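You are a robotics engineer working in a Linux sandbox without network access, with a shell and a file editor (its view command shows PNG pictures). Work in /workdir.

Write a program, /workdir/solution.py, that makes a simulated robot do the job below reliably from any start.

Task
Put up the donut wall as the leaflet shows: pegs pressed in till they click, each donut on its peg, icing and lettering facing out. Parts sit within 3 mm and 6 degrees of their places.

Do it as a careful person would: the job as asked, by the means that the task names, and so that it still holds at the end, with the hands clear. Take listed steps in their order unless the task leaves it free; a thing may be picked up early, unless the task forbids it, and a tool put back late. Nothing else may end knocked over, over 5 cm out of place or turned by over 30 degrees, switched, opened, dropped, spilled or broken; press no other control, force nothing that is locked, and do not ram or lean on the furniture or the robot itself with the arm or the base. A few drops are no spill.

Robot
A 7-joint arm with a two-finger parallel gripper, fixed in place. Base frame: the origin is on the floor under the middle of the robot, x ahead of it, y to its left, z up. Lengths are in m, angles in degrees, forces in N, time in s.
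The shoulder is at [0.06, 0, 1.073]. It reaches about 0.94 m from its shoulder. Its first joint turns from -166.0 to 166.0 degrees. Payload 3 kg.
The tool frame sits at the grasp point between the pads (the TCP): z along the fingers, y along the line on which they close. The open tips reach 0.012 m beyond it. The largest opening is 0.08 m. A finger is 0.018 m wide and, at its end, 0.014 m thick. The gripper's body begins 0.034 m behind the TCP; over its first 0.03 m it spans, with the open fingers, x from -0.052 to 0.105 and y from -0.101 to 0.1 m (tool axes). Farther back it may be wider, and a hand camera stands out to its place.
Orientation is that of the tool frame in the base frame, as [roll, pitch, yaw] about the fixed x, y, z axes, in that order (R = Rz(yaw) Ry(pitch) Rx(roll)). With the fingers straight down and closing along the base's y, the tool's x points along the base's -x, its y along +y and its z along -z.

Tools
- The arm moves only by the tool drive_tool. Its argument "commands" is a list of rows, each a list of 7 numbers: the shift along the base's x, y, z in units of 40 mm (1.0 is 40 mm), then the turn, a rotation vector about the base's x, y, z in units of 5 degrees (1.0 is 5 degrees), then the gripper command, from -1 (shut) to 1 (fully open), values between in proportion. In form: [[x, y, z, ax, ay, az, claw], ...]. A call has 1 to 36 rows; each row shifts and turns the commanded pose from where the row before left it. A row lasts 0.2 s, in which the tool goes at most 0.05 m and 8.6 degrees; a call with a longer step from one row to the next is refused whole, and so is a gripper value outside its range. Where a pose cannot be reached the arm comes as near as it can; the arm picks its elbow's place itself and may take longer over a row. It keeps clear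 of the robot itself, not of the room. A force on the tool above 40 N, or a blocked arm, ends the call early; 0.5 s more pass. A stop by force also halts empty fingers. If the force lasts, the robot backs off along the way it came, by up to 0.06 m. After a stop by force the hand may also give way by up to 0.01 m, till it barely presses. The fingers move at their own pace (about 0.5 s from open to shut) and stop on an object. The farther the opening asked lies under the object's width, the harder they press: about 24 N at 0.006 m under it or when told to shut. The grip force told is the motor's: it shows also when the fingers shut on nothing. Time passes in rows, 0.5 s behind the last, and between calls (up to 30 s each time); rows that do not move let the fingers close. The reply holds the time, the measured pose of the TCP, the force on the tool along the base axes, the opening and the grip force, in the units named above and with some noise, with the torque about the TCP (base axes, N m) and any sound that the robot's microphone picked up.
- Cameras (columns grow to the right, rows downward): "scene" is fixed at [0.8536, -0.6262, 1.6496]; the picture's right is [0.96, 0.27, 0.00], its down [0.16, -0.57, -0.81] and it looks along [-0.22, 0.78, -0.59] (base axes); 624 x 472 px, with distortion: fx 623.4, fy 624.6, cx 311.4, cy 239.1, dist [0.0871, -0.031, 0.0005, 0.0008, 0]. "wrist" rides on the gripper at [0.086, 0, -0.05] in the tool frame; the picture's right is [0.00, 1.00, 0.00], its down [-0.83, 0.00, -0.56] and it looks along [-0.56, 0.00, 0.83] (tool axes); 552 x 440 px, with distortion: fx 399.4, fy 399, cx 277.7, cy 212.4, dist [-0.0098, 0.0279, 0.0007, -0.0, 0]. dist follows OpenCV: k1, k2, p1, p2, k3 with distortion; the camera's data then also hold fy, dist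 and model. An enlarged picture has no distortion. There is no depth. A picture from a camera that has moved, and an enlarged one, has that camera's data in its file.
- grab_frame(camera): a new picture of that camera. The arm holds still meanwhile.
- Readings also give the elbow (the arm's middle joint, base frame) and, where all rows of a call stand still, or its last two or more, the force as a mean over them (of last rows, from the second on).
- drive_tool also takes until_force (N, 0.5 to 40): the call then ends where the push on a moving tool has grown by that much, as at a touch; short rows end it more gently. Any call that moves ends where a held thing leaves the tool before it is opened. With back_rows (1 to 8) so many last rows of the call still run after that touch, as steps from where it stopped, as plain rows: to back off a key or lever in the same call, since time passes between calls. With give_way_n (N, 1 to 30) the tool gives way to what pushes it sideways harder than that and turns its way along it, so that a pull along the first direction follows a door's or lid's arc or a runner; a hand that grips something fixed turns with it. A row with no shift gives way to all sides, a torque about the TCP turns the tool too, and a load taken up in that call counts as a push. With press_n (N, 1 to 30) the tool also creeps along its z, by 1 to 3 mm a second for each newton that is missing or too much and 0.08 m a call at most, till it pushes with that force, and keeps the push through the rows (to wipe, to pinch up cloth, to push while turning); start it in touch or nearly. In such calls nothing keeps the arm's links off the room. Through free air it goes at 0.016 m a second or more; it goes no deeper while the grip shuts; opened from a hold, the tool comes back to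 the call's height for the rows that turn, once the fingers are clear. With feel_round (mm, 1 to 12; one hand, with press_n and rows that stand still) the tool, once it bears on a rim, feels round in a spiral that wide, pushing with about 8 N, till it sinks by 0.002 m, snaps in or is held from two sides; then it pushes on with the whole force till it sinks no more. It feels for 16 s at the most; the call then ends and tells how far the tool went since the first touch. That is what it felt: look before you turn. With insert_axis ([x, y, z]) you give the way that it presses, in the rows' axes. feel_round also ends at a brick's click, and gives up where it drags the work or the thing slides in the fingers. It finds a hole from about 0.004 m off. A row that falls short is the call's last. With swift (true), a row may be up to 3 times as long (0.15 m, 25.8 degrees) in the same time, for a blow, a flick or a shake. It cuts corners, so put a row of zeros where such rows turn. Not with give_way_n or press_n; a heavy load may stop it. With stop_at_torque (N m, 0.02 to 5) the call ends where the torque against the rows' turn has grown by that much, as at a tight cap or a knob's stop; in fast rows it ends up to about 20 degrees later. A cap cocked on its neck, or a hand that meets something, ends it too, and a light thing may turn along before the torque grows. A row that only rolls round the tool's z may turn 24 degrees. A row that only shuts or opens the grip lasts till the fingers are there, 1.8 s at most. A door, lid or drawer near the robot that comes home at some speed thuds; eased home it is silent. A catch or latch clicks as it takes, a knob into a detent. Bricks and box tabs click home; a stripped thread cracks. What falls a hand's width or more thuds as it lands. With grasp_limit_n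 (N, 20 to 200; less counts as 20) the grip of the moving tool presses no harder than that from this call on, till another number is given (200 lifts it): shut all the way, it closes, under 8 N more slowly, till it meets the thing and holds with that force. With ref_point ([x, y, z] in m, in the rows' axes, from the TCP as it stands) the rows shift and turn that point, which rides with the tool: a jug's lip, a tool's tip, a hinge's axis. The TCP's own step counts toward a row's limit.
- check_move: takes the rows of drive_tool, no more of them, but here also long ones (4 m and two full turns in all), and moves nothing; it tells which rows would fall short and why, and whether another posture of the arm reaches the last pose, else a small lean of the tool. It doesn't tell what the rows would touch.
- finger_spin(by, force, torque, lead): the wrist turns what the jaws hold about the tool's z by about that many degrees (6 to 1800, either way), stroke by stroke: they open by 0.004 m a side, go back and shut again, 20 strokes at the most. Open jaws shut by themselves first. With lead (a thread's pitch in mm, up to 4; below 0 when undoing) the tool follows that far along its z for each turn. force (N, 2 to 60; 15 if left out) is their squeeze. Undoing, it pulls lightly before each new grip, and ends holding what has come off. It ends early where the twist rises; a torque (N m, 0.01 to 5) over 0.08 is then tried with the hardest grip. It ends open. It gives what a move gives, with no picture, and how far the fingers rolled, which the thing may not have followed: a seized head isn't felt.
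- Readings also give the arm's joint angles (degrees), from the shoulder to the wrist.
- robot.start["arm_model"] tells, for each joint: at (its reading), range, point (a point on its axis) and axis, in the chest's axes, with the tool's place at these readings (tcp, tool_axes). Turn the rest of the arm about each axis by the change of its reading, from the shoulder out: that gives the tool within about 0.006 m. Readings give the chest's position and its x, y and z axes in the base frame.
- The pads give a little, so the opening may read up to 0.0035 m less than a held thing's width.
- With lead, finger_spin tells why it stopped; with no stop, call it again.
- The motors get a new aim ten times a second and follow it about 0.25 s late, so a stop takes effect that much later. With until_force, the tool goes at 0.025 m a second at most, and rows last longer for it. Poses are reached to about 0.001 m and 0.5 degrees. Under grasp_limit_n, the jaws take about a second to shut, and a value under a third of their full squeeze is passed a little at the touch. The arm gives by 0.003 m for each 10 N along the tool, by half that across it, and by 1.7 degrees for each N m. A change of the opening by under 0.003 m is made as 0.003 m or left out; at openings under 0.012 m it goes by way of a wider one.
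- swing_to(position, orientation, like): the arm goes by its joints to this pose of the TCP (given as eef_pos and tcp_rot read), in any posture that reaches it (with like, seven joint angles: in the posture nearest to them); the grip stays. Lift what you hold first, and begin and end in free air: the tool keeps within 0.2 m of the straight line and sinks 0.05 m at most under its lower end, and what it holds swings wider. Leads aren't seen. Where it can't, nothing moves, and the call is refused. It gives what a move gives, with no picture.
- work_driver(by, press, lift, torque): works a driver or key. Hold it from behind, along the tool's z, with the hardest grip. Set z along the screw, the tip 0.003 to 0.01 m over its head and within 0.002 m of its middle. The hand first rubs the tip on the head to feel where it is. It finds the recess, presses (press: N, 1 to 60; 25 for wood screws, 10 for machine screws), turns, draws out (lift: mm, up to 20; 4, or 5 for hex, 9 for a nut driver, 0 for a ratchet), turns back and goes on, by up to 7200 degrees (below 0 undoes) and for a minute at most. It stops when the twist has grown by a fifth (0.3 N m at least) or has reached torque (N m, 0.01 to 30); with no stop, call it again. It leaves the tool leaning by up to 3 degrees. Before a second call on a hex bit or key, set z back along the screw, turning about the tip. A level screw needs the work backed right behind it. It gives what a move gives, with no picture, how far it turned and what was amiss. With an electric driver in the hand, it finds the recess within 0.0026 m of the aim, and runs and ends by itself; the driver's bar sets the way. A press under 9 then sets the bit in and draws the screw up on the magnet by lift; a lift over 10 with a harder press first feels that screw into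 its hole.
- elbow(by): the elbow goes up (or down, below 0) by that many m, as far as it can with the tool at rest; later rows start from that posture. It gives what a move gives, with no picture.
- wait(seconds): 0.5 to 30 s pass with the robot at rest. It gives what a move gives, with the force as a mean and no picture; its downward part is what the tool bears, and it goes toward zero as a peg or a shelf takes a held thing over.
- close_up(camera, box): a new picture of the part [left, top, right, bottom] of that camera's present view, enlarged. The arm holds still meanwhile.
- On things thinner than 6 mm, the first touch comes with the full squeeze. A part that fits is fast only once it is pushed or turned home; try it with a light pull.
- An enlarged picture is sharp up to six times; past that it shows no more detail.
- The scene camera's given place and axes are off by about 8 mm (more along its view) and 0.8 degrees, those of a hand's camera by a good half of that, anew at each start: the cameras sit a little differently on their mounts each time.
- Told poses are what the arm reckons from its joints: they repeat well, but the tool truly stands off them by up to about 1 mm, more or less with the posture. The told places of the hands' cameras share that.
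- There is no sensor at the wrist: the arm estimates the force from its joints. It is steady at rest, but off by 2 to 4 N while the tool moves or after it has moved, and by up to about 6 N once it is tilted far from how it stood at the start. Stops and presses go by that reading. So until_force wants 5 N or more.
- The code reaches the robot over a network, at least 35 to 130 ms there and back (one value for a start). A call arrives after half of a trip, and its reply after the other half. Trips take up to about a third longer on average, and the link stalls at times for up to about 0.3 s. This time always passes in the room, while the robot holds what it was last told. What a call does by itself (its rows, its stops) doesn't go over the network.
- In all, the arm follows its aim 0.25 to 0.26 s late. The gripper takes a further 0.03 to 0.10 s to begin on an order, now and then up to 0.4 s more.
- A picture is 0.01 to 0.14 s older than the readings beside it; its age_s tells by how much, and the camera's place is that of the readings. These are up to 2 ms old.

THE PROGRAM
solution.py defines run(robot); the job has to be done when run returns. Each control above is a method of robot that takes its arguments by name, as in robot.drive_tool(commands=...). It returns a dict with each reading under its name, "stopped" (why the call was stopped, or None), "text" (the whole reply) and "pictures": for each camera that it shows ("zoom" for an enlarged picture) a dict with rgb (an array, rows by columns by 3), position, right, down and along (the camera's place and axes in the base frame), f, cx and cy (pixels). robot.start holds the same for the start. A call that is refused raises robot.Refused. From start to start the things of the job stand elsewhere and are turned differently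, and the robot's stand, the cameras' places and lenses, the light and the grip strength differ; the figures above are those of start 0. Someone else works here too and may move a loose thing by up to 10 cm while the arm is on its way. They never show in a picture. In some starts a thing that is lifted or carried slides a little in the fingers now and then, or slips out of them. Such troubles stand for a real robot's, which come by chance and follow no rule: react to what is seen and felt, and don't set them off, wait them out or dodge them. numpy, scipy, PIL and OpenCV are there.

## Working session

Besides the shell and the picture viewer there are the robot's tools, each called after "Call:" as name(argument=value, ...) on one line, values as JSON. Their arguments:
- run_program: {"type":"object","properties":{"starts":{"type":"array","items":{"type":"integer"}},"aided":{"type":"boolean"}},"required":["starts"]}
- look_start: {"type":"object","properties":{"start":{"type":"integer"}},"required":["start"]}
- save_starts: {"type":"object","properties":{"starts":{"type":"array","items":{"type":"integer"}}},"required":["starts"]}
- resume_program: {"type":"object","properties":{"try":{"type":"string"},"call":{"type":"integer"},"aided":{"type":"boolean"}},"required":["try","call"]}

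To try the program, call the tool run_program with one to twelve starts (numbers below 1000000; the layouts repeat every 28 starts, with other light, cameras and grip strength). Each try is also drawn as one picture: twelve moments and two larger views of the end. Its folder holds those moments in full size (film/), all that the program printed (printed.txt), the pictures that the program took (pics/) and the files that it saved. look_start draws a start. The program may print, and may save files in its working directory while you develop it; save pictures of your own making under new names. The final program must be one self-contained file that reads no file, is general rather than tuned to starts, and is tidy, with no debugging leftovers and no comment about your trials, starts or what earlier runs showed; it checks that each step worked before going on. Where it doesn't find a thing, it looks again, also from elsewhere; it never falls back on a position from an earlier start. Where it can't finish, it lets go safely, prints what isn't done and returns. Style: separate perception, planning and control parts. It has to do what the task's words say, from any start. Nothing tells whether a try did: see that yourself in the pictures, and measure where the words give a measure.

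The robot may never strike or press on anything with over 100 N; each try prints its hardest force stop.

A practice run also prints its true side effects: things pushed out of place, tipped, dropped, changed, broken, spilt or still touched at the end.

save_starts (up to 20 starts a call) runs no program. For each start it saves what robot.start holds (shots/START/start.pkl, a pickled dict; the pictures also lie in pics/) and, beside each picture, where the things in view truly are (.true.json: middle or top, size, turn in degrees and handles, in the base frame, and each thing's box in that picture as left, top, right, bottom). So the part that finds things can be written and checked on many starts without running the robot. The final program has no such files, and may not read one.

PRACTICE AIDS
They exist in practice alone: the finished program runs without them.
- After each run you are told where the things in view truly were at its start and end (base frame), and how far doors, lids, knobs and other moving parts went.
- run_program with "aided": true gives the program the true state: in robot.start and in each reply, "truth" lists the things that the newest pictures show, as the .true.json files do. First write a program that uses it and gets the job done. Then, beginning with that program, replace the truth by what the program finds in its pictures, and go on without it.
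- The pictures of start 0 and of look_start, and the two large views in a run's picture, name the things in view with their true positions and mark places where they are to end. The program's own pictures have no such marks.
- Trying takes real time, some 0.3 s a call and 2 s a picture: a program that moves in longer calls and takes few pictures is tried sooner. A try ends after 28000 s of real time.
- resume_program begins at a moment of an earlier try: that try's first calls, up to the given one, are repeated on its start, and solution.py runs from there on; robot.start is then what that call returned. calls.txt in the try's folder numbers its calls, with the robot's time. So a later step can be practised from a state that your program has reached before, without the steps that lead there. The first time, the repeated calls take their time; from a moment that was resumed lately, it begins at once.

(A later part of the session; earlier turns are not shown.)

View /workdir/dev/m0.png

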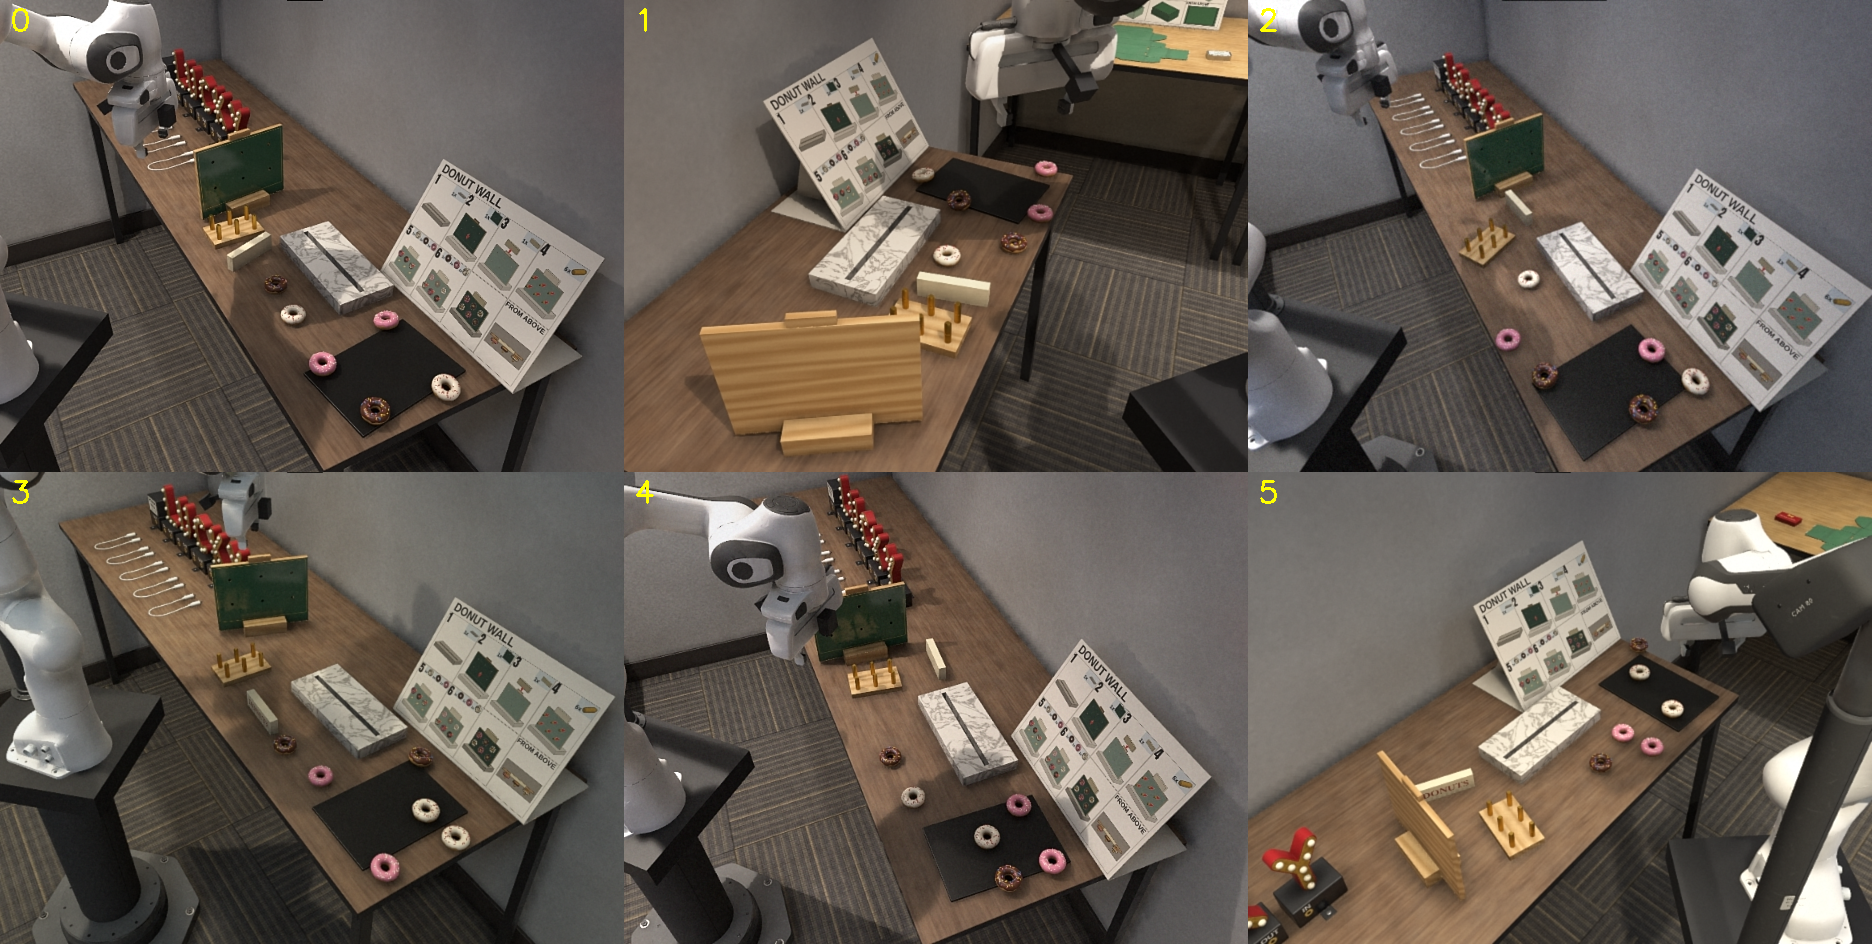

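View /workdir/dev/m6.png

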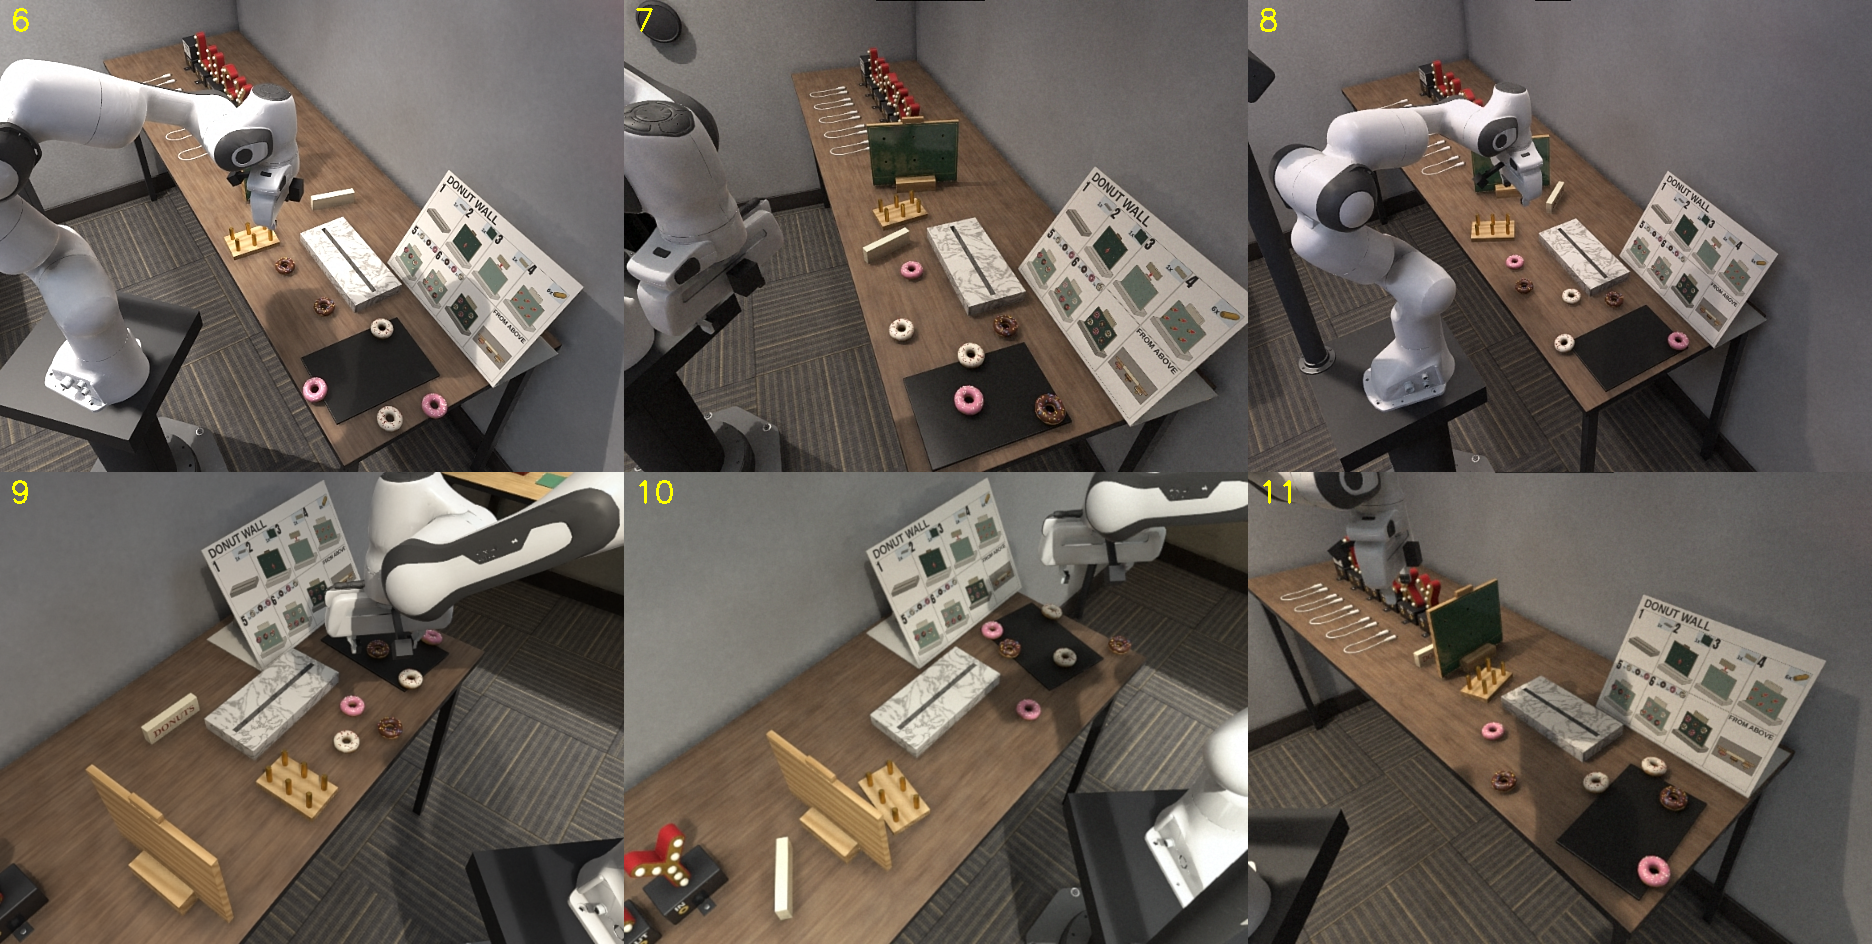

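View /workdir/dev/m12.png

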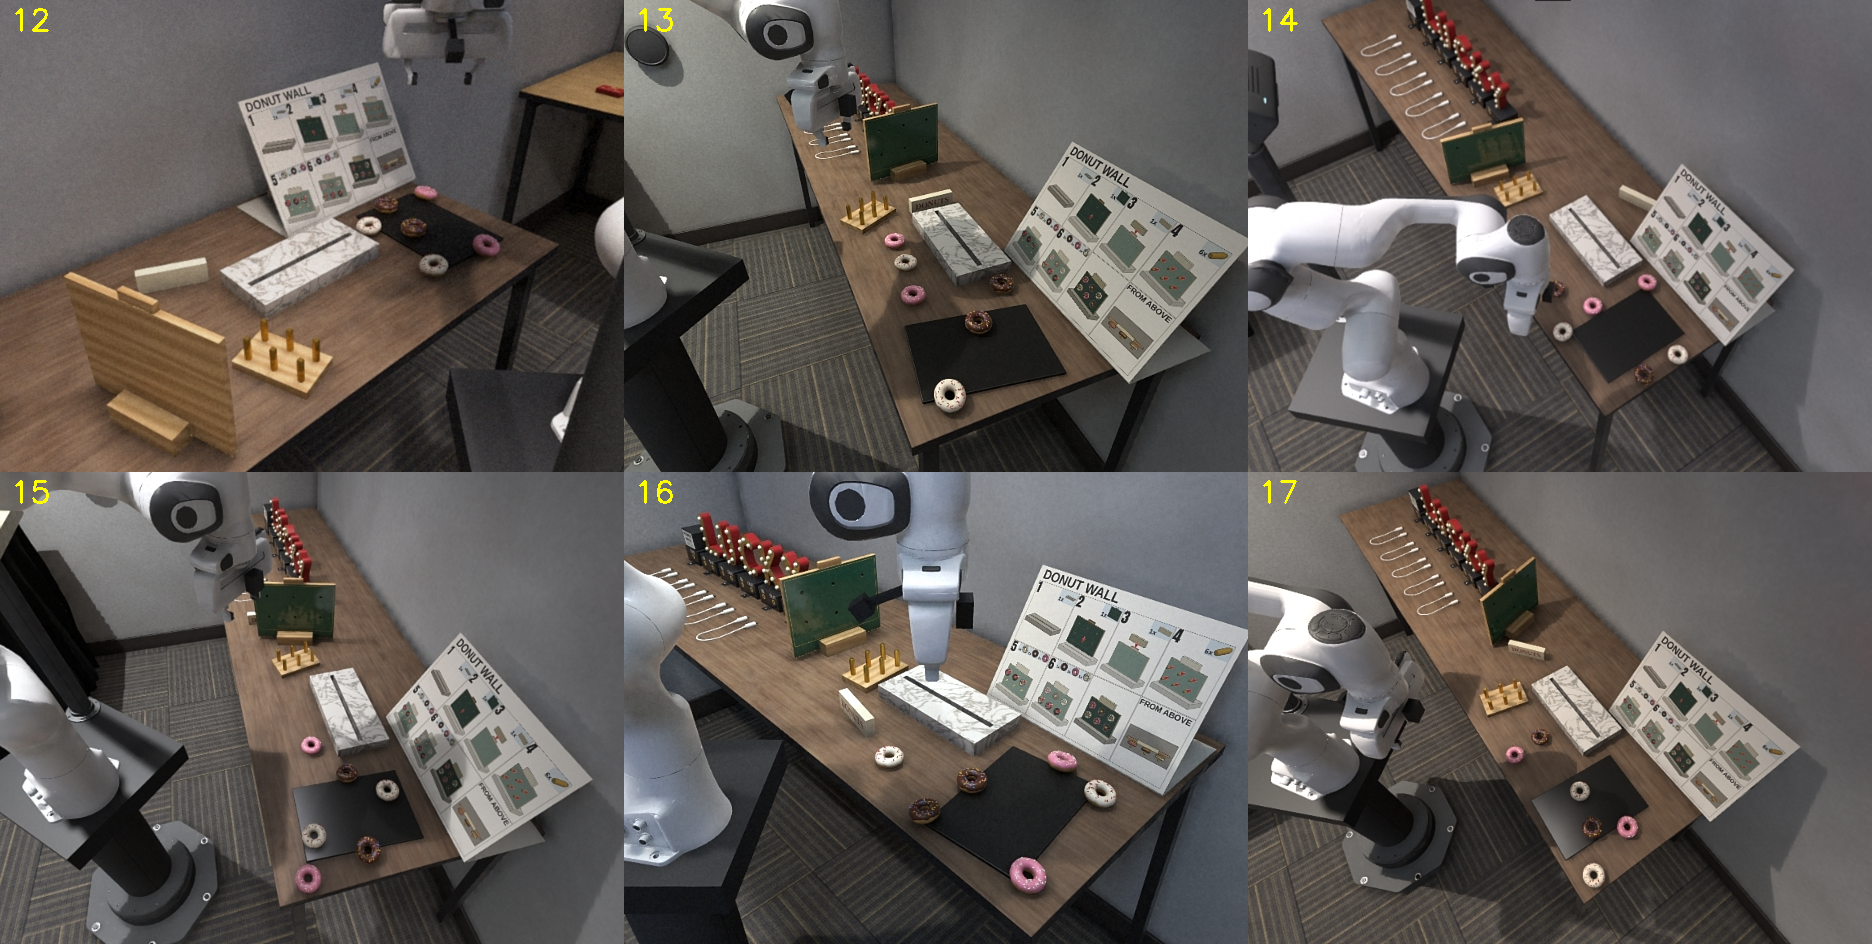

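View /workdir/dev/m18.png

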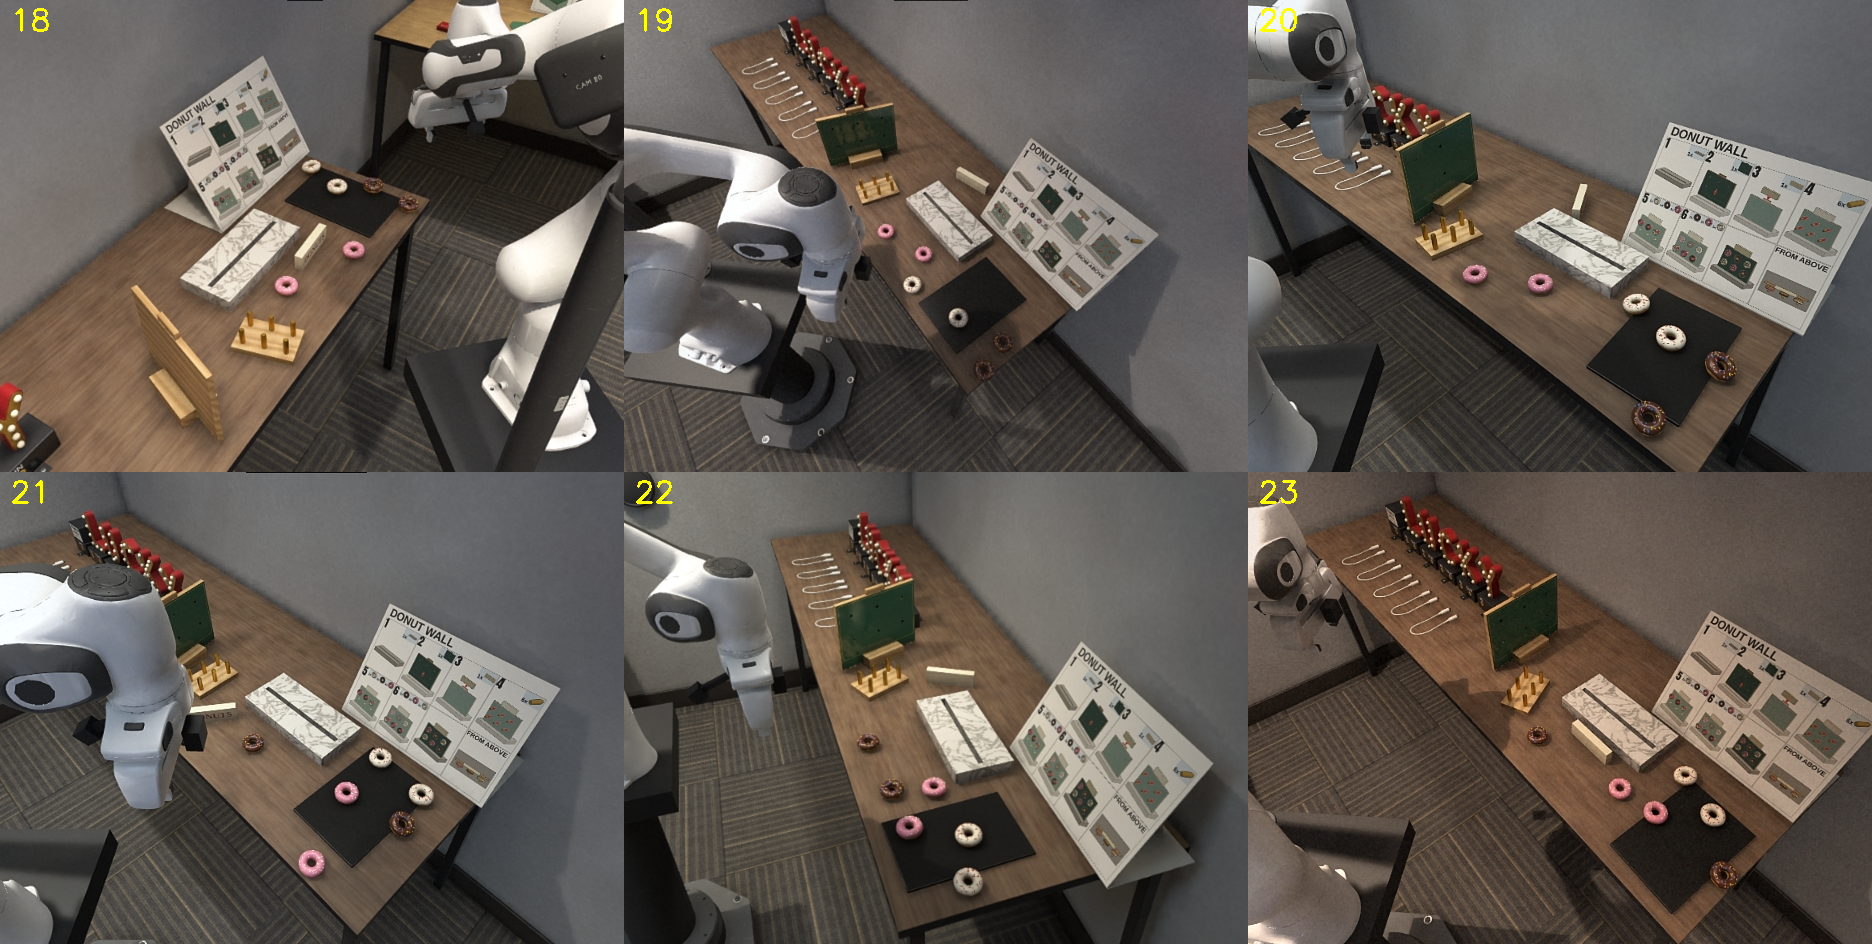

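View /workdir/dev/m24.png

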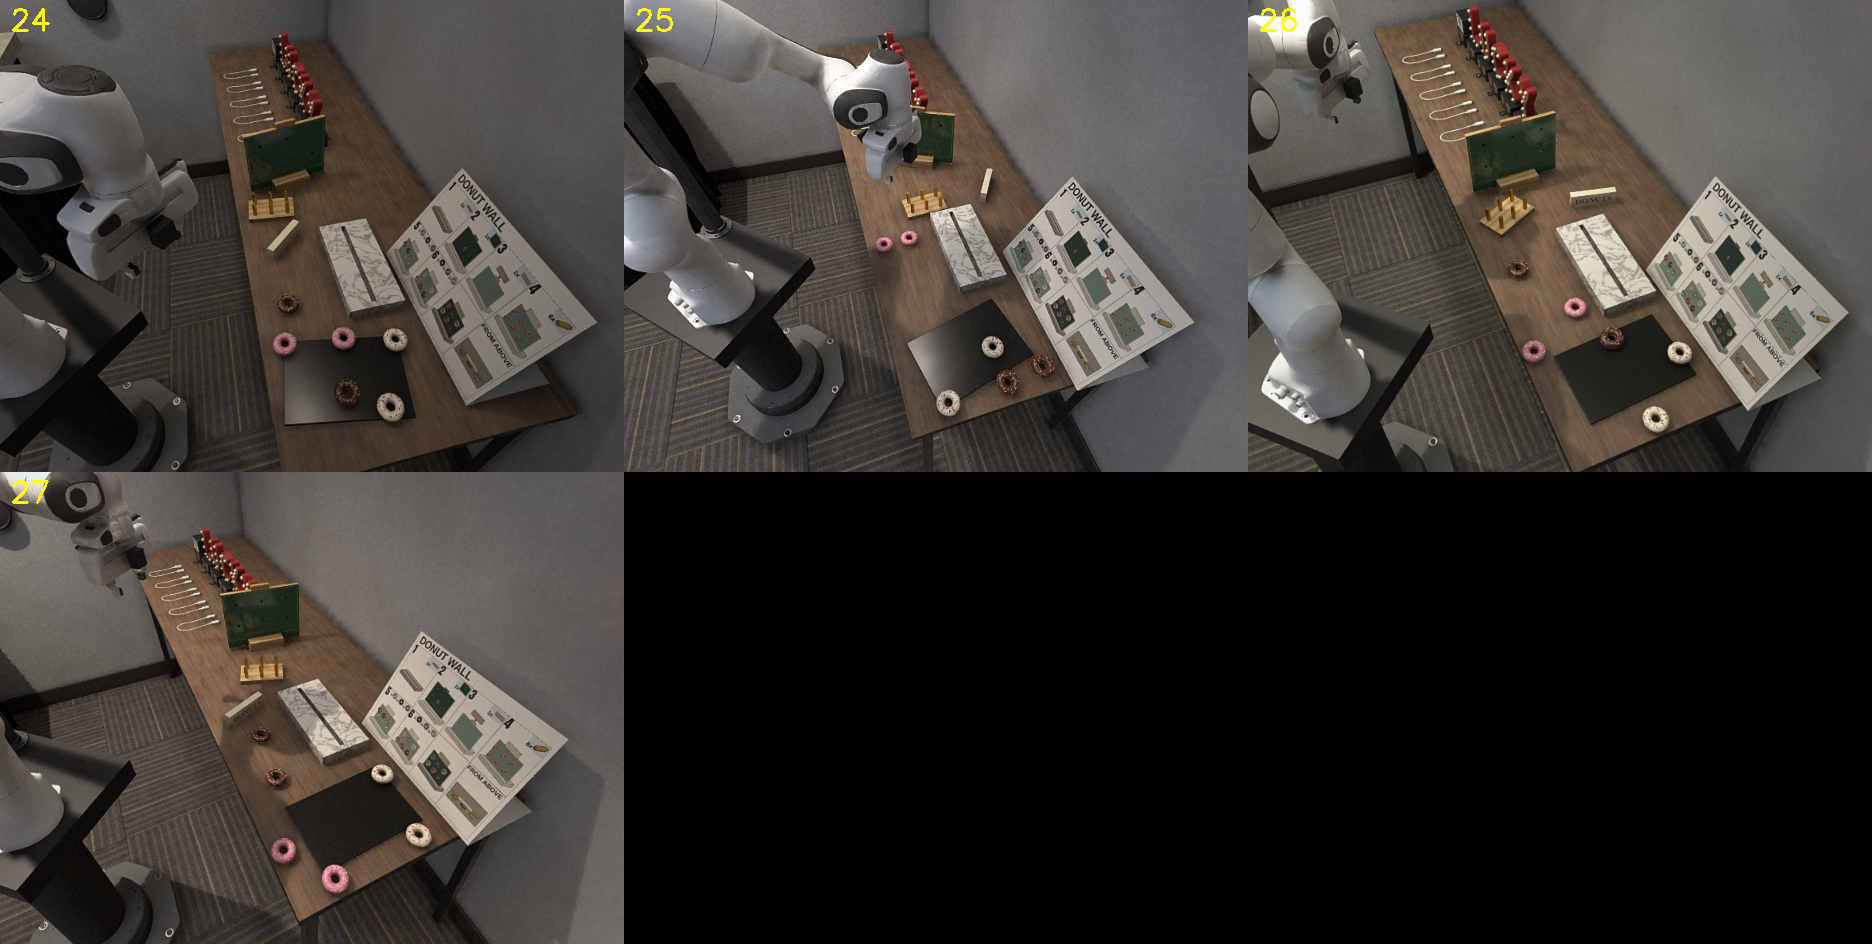

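```bash
cd /workdir; cat > solution.py <<'E'
import numpy as np, pickle
def run(robot):
    print(robot.start.get('truth'))
    for box in ([390,90,624,330],[400,110,520,220],[500,120,624,250],[370,180,490,290],[460,200,590,310], [140,70,290,200],[200,170,300,260],[250,190,410,290]):
        r=robot.close_up(camera='scene',box=box)
        p=r['pictures']
        print({k:{a:(b.shape if a=='rgb' else b) for a,b in v.items()} for k,v in p.items()})
        print(r['text'])
E
```

```text
(no output)
```

Call:
run_program(starts=[16], aided=true)

```text
start 16: the program ran to its end; ended at 1 s after 8 calls; force stops 0; side effects: none; picture: runs/004_start16/film.png
truly, at the start (base frame, m): peg board middle [0.206, 0.624, 0.856], turned 43.0 degrees; donut sign middle [0.301, 0.288, 0.761], turned -57.0 degrees; pink ring donut middle [0.701, 0.143, 0.756], turned -38.0 degrees; brown ring donut middle [0.534, 0.085, 0.757], turned 17.0 degrees; white ring donut middle [0.381, 0.155, 0.75], turned 29.0 degrees; white ring donut middle [0.752, 0.061, 0.755], turned 15.0 degrees; pink ring donut middle [0.609, -0.114, 0.755], turned 158.0 degrees; brown ring donut middle [0.453, 0.012, 0.755], turned -71.0 degrees; donut peg middle [0.27, 0.448, 0.773], turned -41.0 degrees; donut peg middle [0.301, 0.485, 0.773], turned -41.0 degrees; donut peg middle [0.333, 0.521, 0.773], turned -41.0 degrees; donut peg middle [0.306, 0.417, 0.773], turned -41.0 degrees; donut peg middle [0.338, 0.453, 0.773], turned -41.0 degrees; donut peg middle [0.369, 0.49, 0.773], turned -41.0 degrees; slate platter middle [0.605, 0.042, 0.743], turned -39.0 degrees; marble foot middle [0.488, 0.325, 0.756], turned -45.0 degrees
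truly, at the end (base frame, m): peg board middle [0.206, 0.624, 0.856], turned 43.0 degrees; donut sign middle [0.301, 0.288, 0.761], turned -57.0 degrees; pink ring donut middle [0.701, 0.143, 0.756], turned -38.0 degrees; brown ring donut middle [0.534, 0.085, 0.757], turned 17.0 degrees; white ring donut middle [0.381, 0.155, 0.75], turned 29.0 degrees; white ring donut middle [0.752, 0.061, 0.755], turned 15.0 degrees; pink ring donut middle [0.609, -0.114, 0.755], turned 158.0 degrees; brown ring donut middle [0.453, 0.012, 0.755], turned -71.0 degrees; donut peg middle [0.27, 0.448, 0.773], turned -41.0 degrees; donut peg middle [0.301, 0.485, 0.773], turned -41.0 degrees; donut peg middle [0.333, 0.521, 0.773], turned -41.0 degrees; donut peg middle [0.306, 0.417, 0.773], turned -41.0 degrees; donut peg middle [0.338, 0.453, 0.773], turned -41.0 degrees; donut peg middle [0.369, 0.49, 0.773], turned -41.0 degrees; slate platter middle [0.605, 0.042, 0.743], turned -39.0 degrees; marble foot middle [0.488, 0.325, 0.756], turned -45.0 degrees
m': {'position': array([ 0.4905, -0.6375,  1.404 ]), 'right': array([0.9997, 0.0239, 0.    ]), 'down': array([ 0.0137, -0.5716, -0.8205]), 'along': array([-0.0196,  0.8202, -0.5717]), 'f': 1086.9, 'cx': 5.3, 'cy': 292.3, 'age_s': 0.074, 'rgb': (471, 624, 3)}}
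1.98 times; it has an f, cx and cy of its own
{'zoom': {'position': array([ 0.4905, -0.6375,  1.404 ]), 'right': array([0.9997, 0.0239, 0.    ]), 'down': array([ 0.0137, -0.5716, -0.8205]), 'along': array([-0.0196,  0.8202, -0.5717]), 'f': 2370.6, 'cx': -322.6, 'cy': 552.7, 'age_s': 0.091, 'rgb': (471, 624, 3)}}
4.32 times; it has an f, cx and cy of its own
{'zoom': {'position': array([ 0.4905, -0.6375,  1.404 ]), 'right': array([0.9997, 0.0239, 0.    ]), 'down': array([ 0.0137, -0.5716, -0.8205]), 'along': array([-0.0196,  0.8202, -0.5717]), 'f': 2019.6, 'cx': -525.5, 'cy': 431.5, 'age_s': 0.077, 'rgb': (471, 624, 3)}}
3.68 times; it has an f, cx and cy of its own
{'zoom': {'position': array([ 0.4905, -0.6375,  1.404 ]), 'right': array([0.9997, 0.0239, 0.    ]), 'down': array([ 0.0137, -0.5716, -0.8205]), 'along': array([-0.0196,  0.8202, -0.5717]), 'f': 2362.0, 'cx': -194.2, 'cy': 253.0, 'age_s': 0.063, 'rgb': (471, 624, 3)}}
4.30 times; it has an f, cx and cy of its own
{'zoom': {'position': array([ 0.4905, -0.6375,  1.404 ]), 'right': array([0.9997, 0.0239, 0.    ]), 'down': array([ 0.0137, -0.5716, -0.8205]), 'along': array([-0.0196,  0.8202, -0.5717]), 'f': 2375.8, 'cx': -597.4, 'cy': 167.5, 'age_s': 0.05, 'rgb': (471, 624, 3)}}
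4.33 times; it has an f, cx and cy of its own
{'zoom': {'position': array([ 0.4905, -0.6375,  1.404 ]), 'right': array([0.9997, 0.0239, 0.    ]), 'down': array([ 0.0137, -0.5716, -0.8205]), 'along': array([-0.0196,  0.8202, -0.5717]), 'f': 2009.5, 'cx': 662.2, 'cy': 612.8, 'age_s': 0.113, 'rgb': (471, 624, 3)}}
3.66 times; it has an f, cx and cy of its own
{'zoom': {'position': array([ 0.4905, -0.6375,  1.404 ]), 'right': array([0.9997, 0.0239, 0.    ]), 'down': array([ 0.0137, -0.5716, -0.8205]), 'along': array([-0.0196,  0.8202, -0.5717]), 'f': 2882.3, 'cx': 633.3, 'cy': 361.5, 'age_s': 0.083, 'rgb': (471, 624, 3)}}
5.25 times; it has an f, cx and cy of its own
{'zoom': {'position': array([ 0.4905, -0.6375,  1.404 ]), 'right': array([0.9997, 0.0239, 0.    ]), 'down': array([ 0.0137, -0.5716, -0.8205]), 'along': array([-0.0196,  0.8202, -0.5717]), 'f': 2145.8, 'cx': 239.8, 'cy': 231.9, 'age_s': 0.059, 'rgb': (471, 624, 3)}}
3.91 times; it has an f, cx and cy of its own
```

```bash
cd /workdir; ls runs/004_start16 runs/004_start16/pics; head -c 3000 runs/004_start16/printed.txt; cat > dev/grid.py <<'E'
import sys, cv2, numpy as np
out=sys.argv[1]; n=int(sys.argv[2]); fs=sys.argv[3:]
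ims=[cv2.imread(f) for f in fs]
h=max(i.shape[0] for i in ims); w=max(i.shape[1] for i in ims)
o=[]
for f,i in zip(fs,ims):
    c=np.zeros((h,w,3),np.uint8); c[:i.shape[0],:i.shape[1]]=i
    cv2.putText(c,f.split('/')[-1][:-4],(4,14),0,0.5,(0,255,255),1)
    o.append(c)
while len(o)%n: o.append(o[0]*0)
cv2.imwrite(out,np.vstack([np.hstack(o[k:k+n]) for k in range(0,len(o),n)]))
E
python3 dev/grid.py dev/g.png 3 runs/004_start16/pics/*zoom*.png
```

```text
runs/004_start16:
calls.txt
film
film.png
pics
printed.txt
solution.py

runs/004_start16/pics:
000_scene.json
000_scene.png
000_wrist.json
000_wrist.png
001_zoom.json
001_zoom.png
002_zoom.json
002_zoom.png
003_zoom.json
003_zoom.png
004_zoom.json
004_zoom.png
005_zoom.json
005_zoom.png
006_zoom.json
006_zoom.png
007_zoom.json
007_zoom.png
008_zoom.json
008_zoom.png
[{'name': 'peg board', 'centre': [0.206, 0.624, 0.856], 'size': [0.26, 0.216, 0.012], 'yaw': 43.0, 'tilt': 90, 'foot_top_z': [0.748, 0.964]}, {'name': 'donut sign', 'centre': [0.301, 0.288, 0.761], 'size': [0.13, 0.02, 0.042], 'yaw': -57.0, 'tilt': 0, 'foot_top_z': [0.74, 0.782]}, {'name': 'pink ring donut', 'centre': [0.701, 0.143, 0.756], 'size': [0.054, 0.054, 0.021], 'yaw': -38.0, 'tilt': 16, 'foot_top_z': [0.739, 0.774]}, {'name': 'brown ring donut', 'centre': [0.534, 0.085, 0.757], 'size': [0.054, 0.054, 0.021], 'yaw': 17.0, 'tilt': 0, 'foot_top_z': [0.747, 0.768]}, {'name': 'white ring donut', 'centre': [0.381, 0.155, 0.75], 'size': [0.054, 0.054, 0.021], 'yaw': 29.0, 'tilt': 0, 'foot_top_z': [0.74, 0.761]}, {'name': 'white ring donut', 'centre': [0.752, 0.061, 0.755], 'size': [0.054, 0.054, 0.021], 'yaw': 15.0, 'tilt': 12, 'foot_top_z': [0.737, 0.773]}, {'name': 'pink ring donut', 'centre': [0.609, -0.114, 0.755], 'size': [0.054, 0.054, 0.021], 'yaw':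 158.0, 'tilt': 14, 'foot_top_z': [0.737, 0.773]}, {'name': 'brown ring donut', 'centre': [0.453, 0.012, 0.755], 'size': [0.054, 0.054, 0.021], 'yaw': -71.0, 'tilt': 13, 'foot_top_z': [0.736, 0.774]}, {'name': 'donut peg', 'centre': [0.27, 0.448, 0.773], 'size': [0.012, 0.012, 0.051], 'yaw': -41.0, 'tilt': 0, 'foot_top_z': [0.747, 0.798]}, {'name': 'donut peg', 'centre': [0.301, 0.485, 0.773], 'size': [0.012, 0.012, 0.051], 'yaw': -41.0, 'tilt': 0, 'foot_top_z': [0.747, 0.798]}, {'name': 'donut peg', 'centre': [0.333, 0.521, 0.773], 'size': [0.012, 0.012, 0.051], 'yaw': -41.0, 'tilt': 0, 'foot_top_z': [0.747, 0.798]}, {'name': 'donut peg', 'centre': [0.306, 0.417, 0.773], 'size': [0.012, 0.012, 0.051], 'yaw': -41.0, 'tilt': 0, 'foot_top_z': [0.747, 0.798]}, {'name': 'donut peg', 'centre': [0.338, 0.453, 0.773], 'size': [0.012, 0.012, 0.051], 'yaw': -41.0, 'tilt': 0, 'foot_top_z': [0.747, 0.798]}, {'name': 'donut peg', 'centre': [0.369, 0.49, 0.773], 'size': [0.012, 0.012, 0.051], 'yaw': -41.0, 'tilt': 0, 'foot_top_z': [0.747, 0.798]}, {'name': 'slate platter', 'centre': [0.605, 0.042, 0.743], 'size': [0.18, 0.265, 0.007], 'yaw': -39.0, 'tilt': 0, 'foot_top_z': [0.74, 0.747]}, {'name': 'marble foot', 'centre': [0.488, 0.325, 0.756], 'size': [0.29, 0.14, 0.032], 'yaw': -45.0, 'tilt': 0, 'foot_top_z': [0.74, 0.772]}]
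{'zoom': {'position': array([ 0.4905, -0.6375,  1.404 ]), 'right': array([0.9997, 0.0239, 0.    ]), 'down': array([ 0.0137, -0.5716, -0.8205]), 'along': array([-0.0196,  0.8202, -0.5717]), 'f': 1086.9, 'cx': 5.3, 'cy': 292.3, 'age_s': 0.074, 'rgb': (471, 624, 3)}}
1.98 times; it has an f, cx and cy of its own
{'zoom': {'position': array([ 0.4905, -0.6375,  1.404 ]), 'right': array([0.9997, 0.0239, 0.    ]), 'down': array([ 0.0137, -0.5716, -0.8205]), 'along': array([-0.0196,  0.8202, -0.5717]), 'f': 2370.6, 'cx': -322.6, 'cy': 552.7, 'age_s': 0.091, 'rgb': (471, 624, 3)}}
4.32 times; it has an f, cx and cy of its own
{'zoom': {'position': array([ 0.4905, -0.6375,  1.404 ]), 'right':
```

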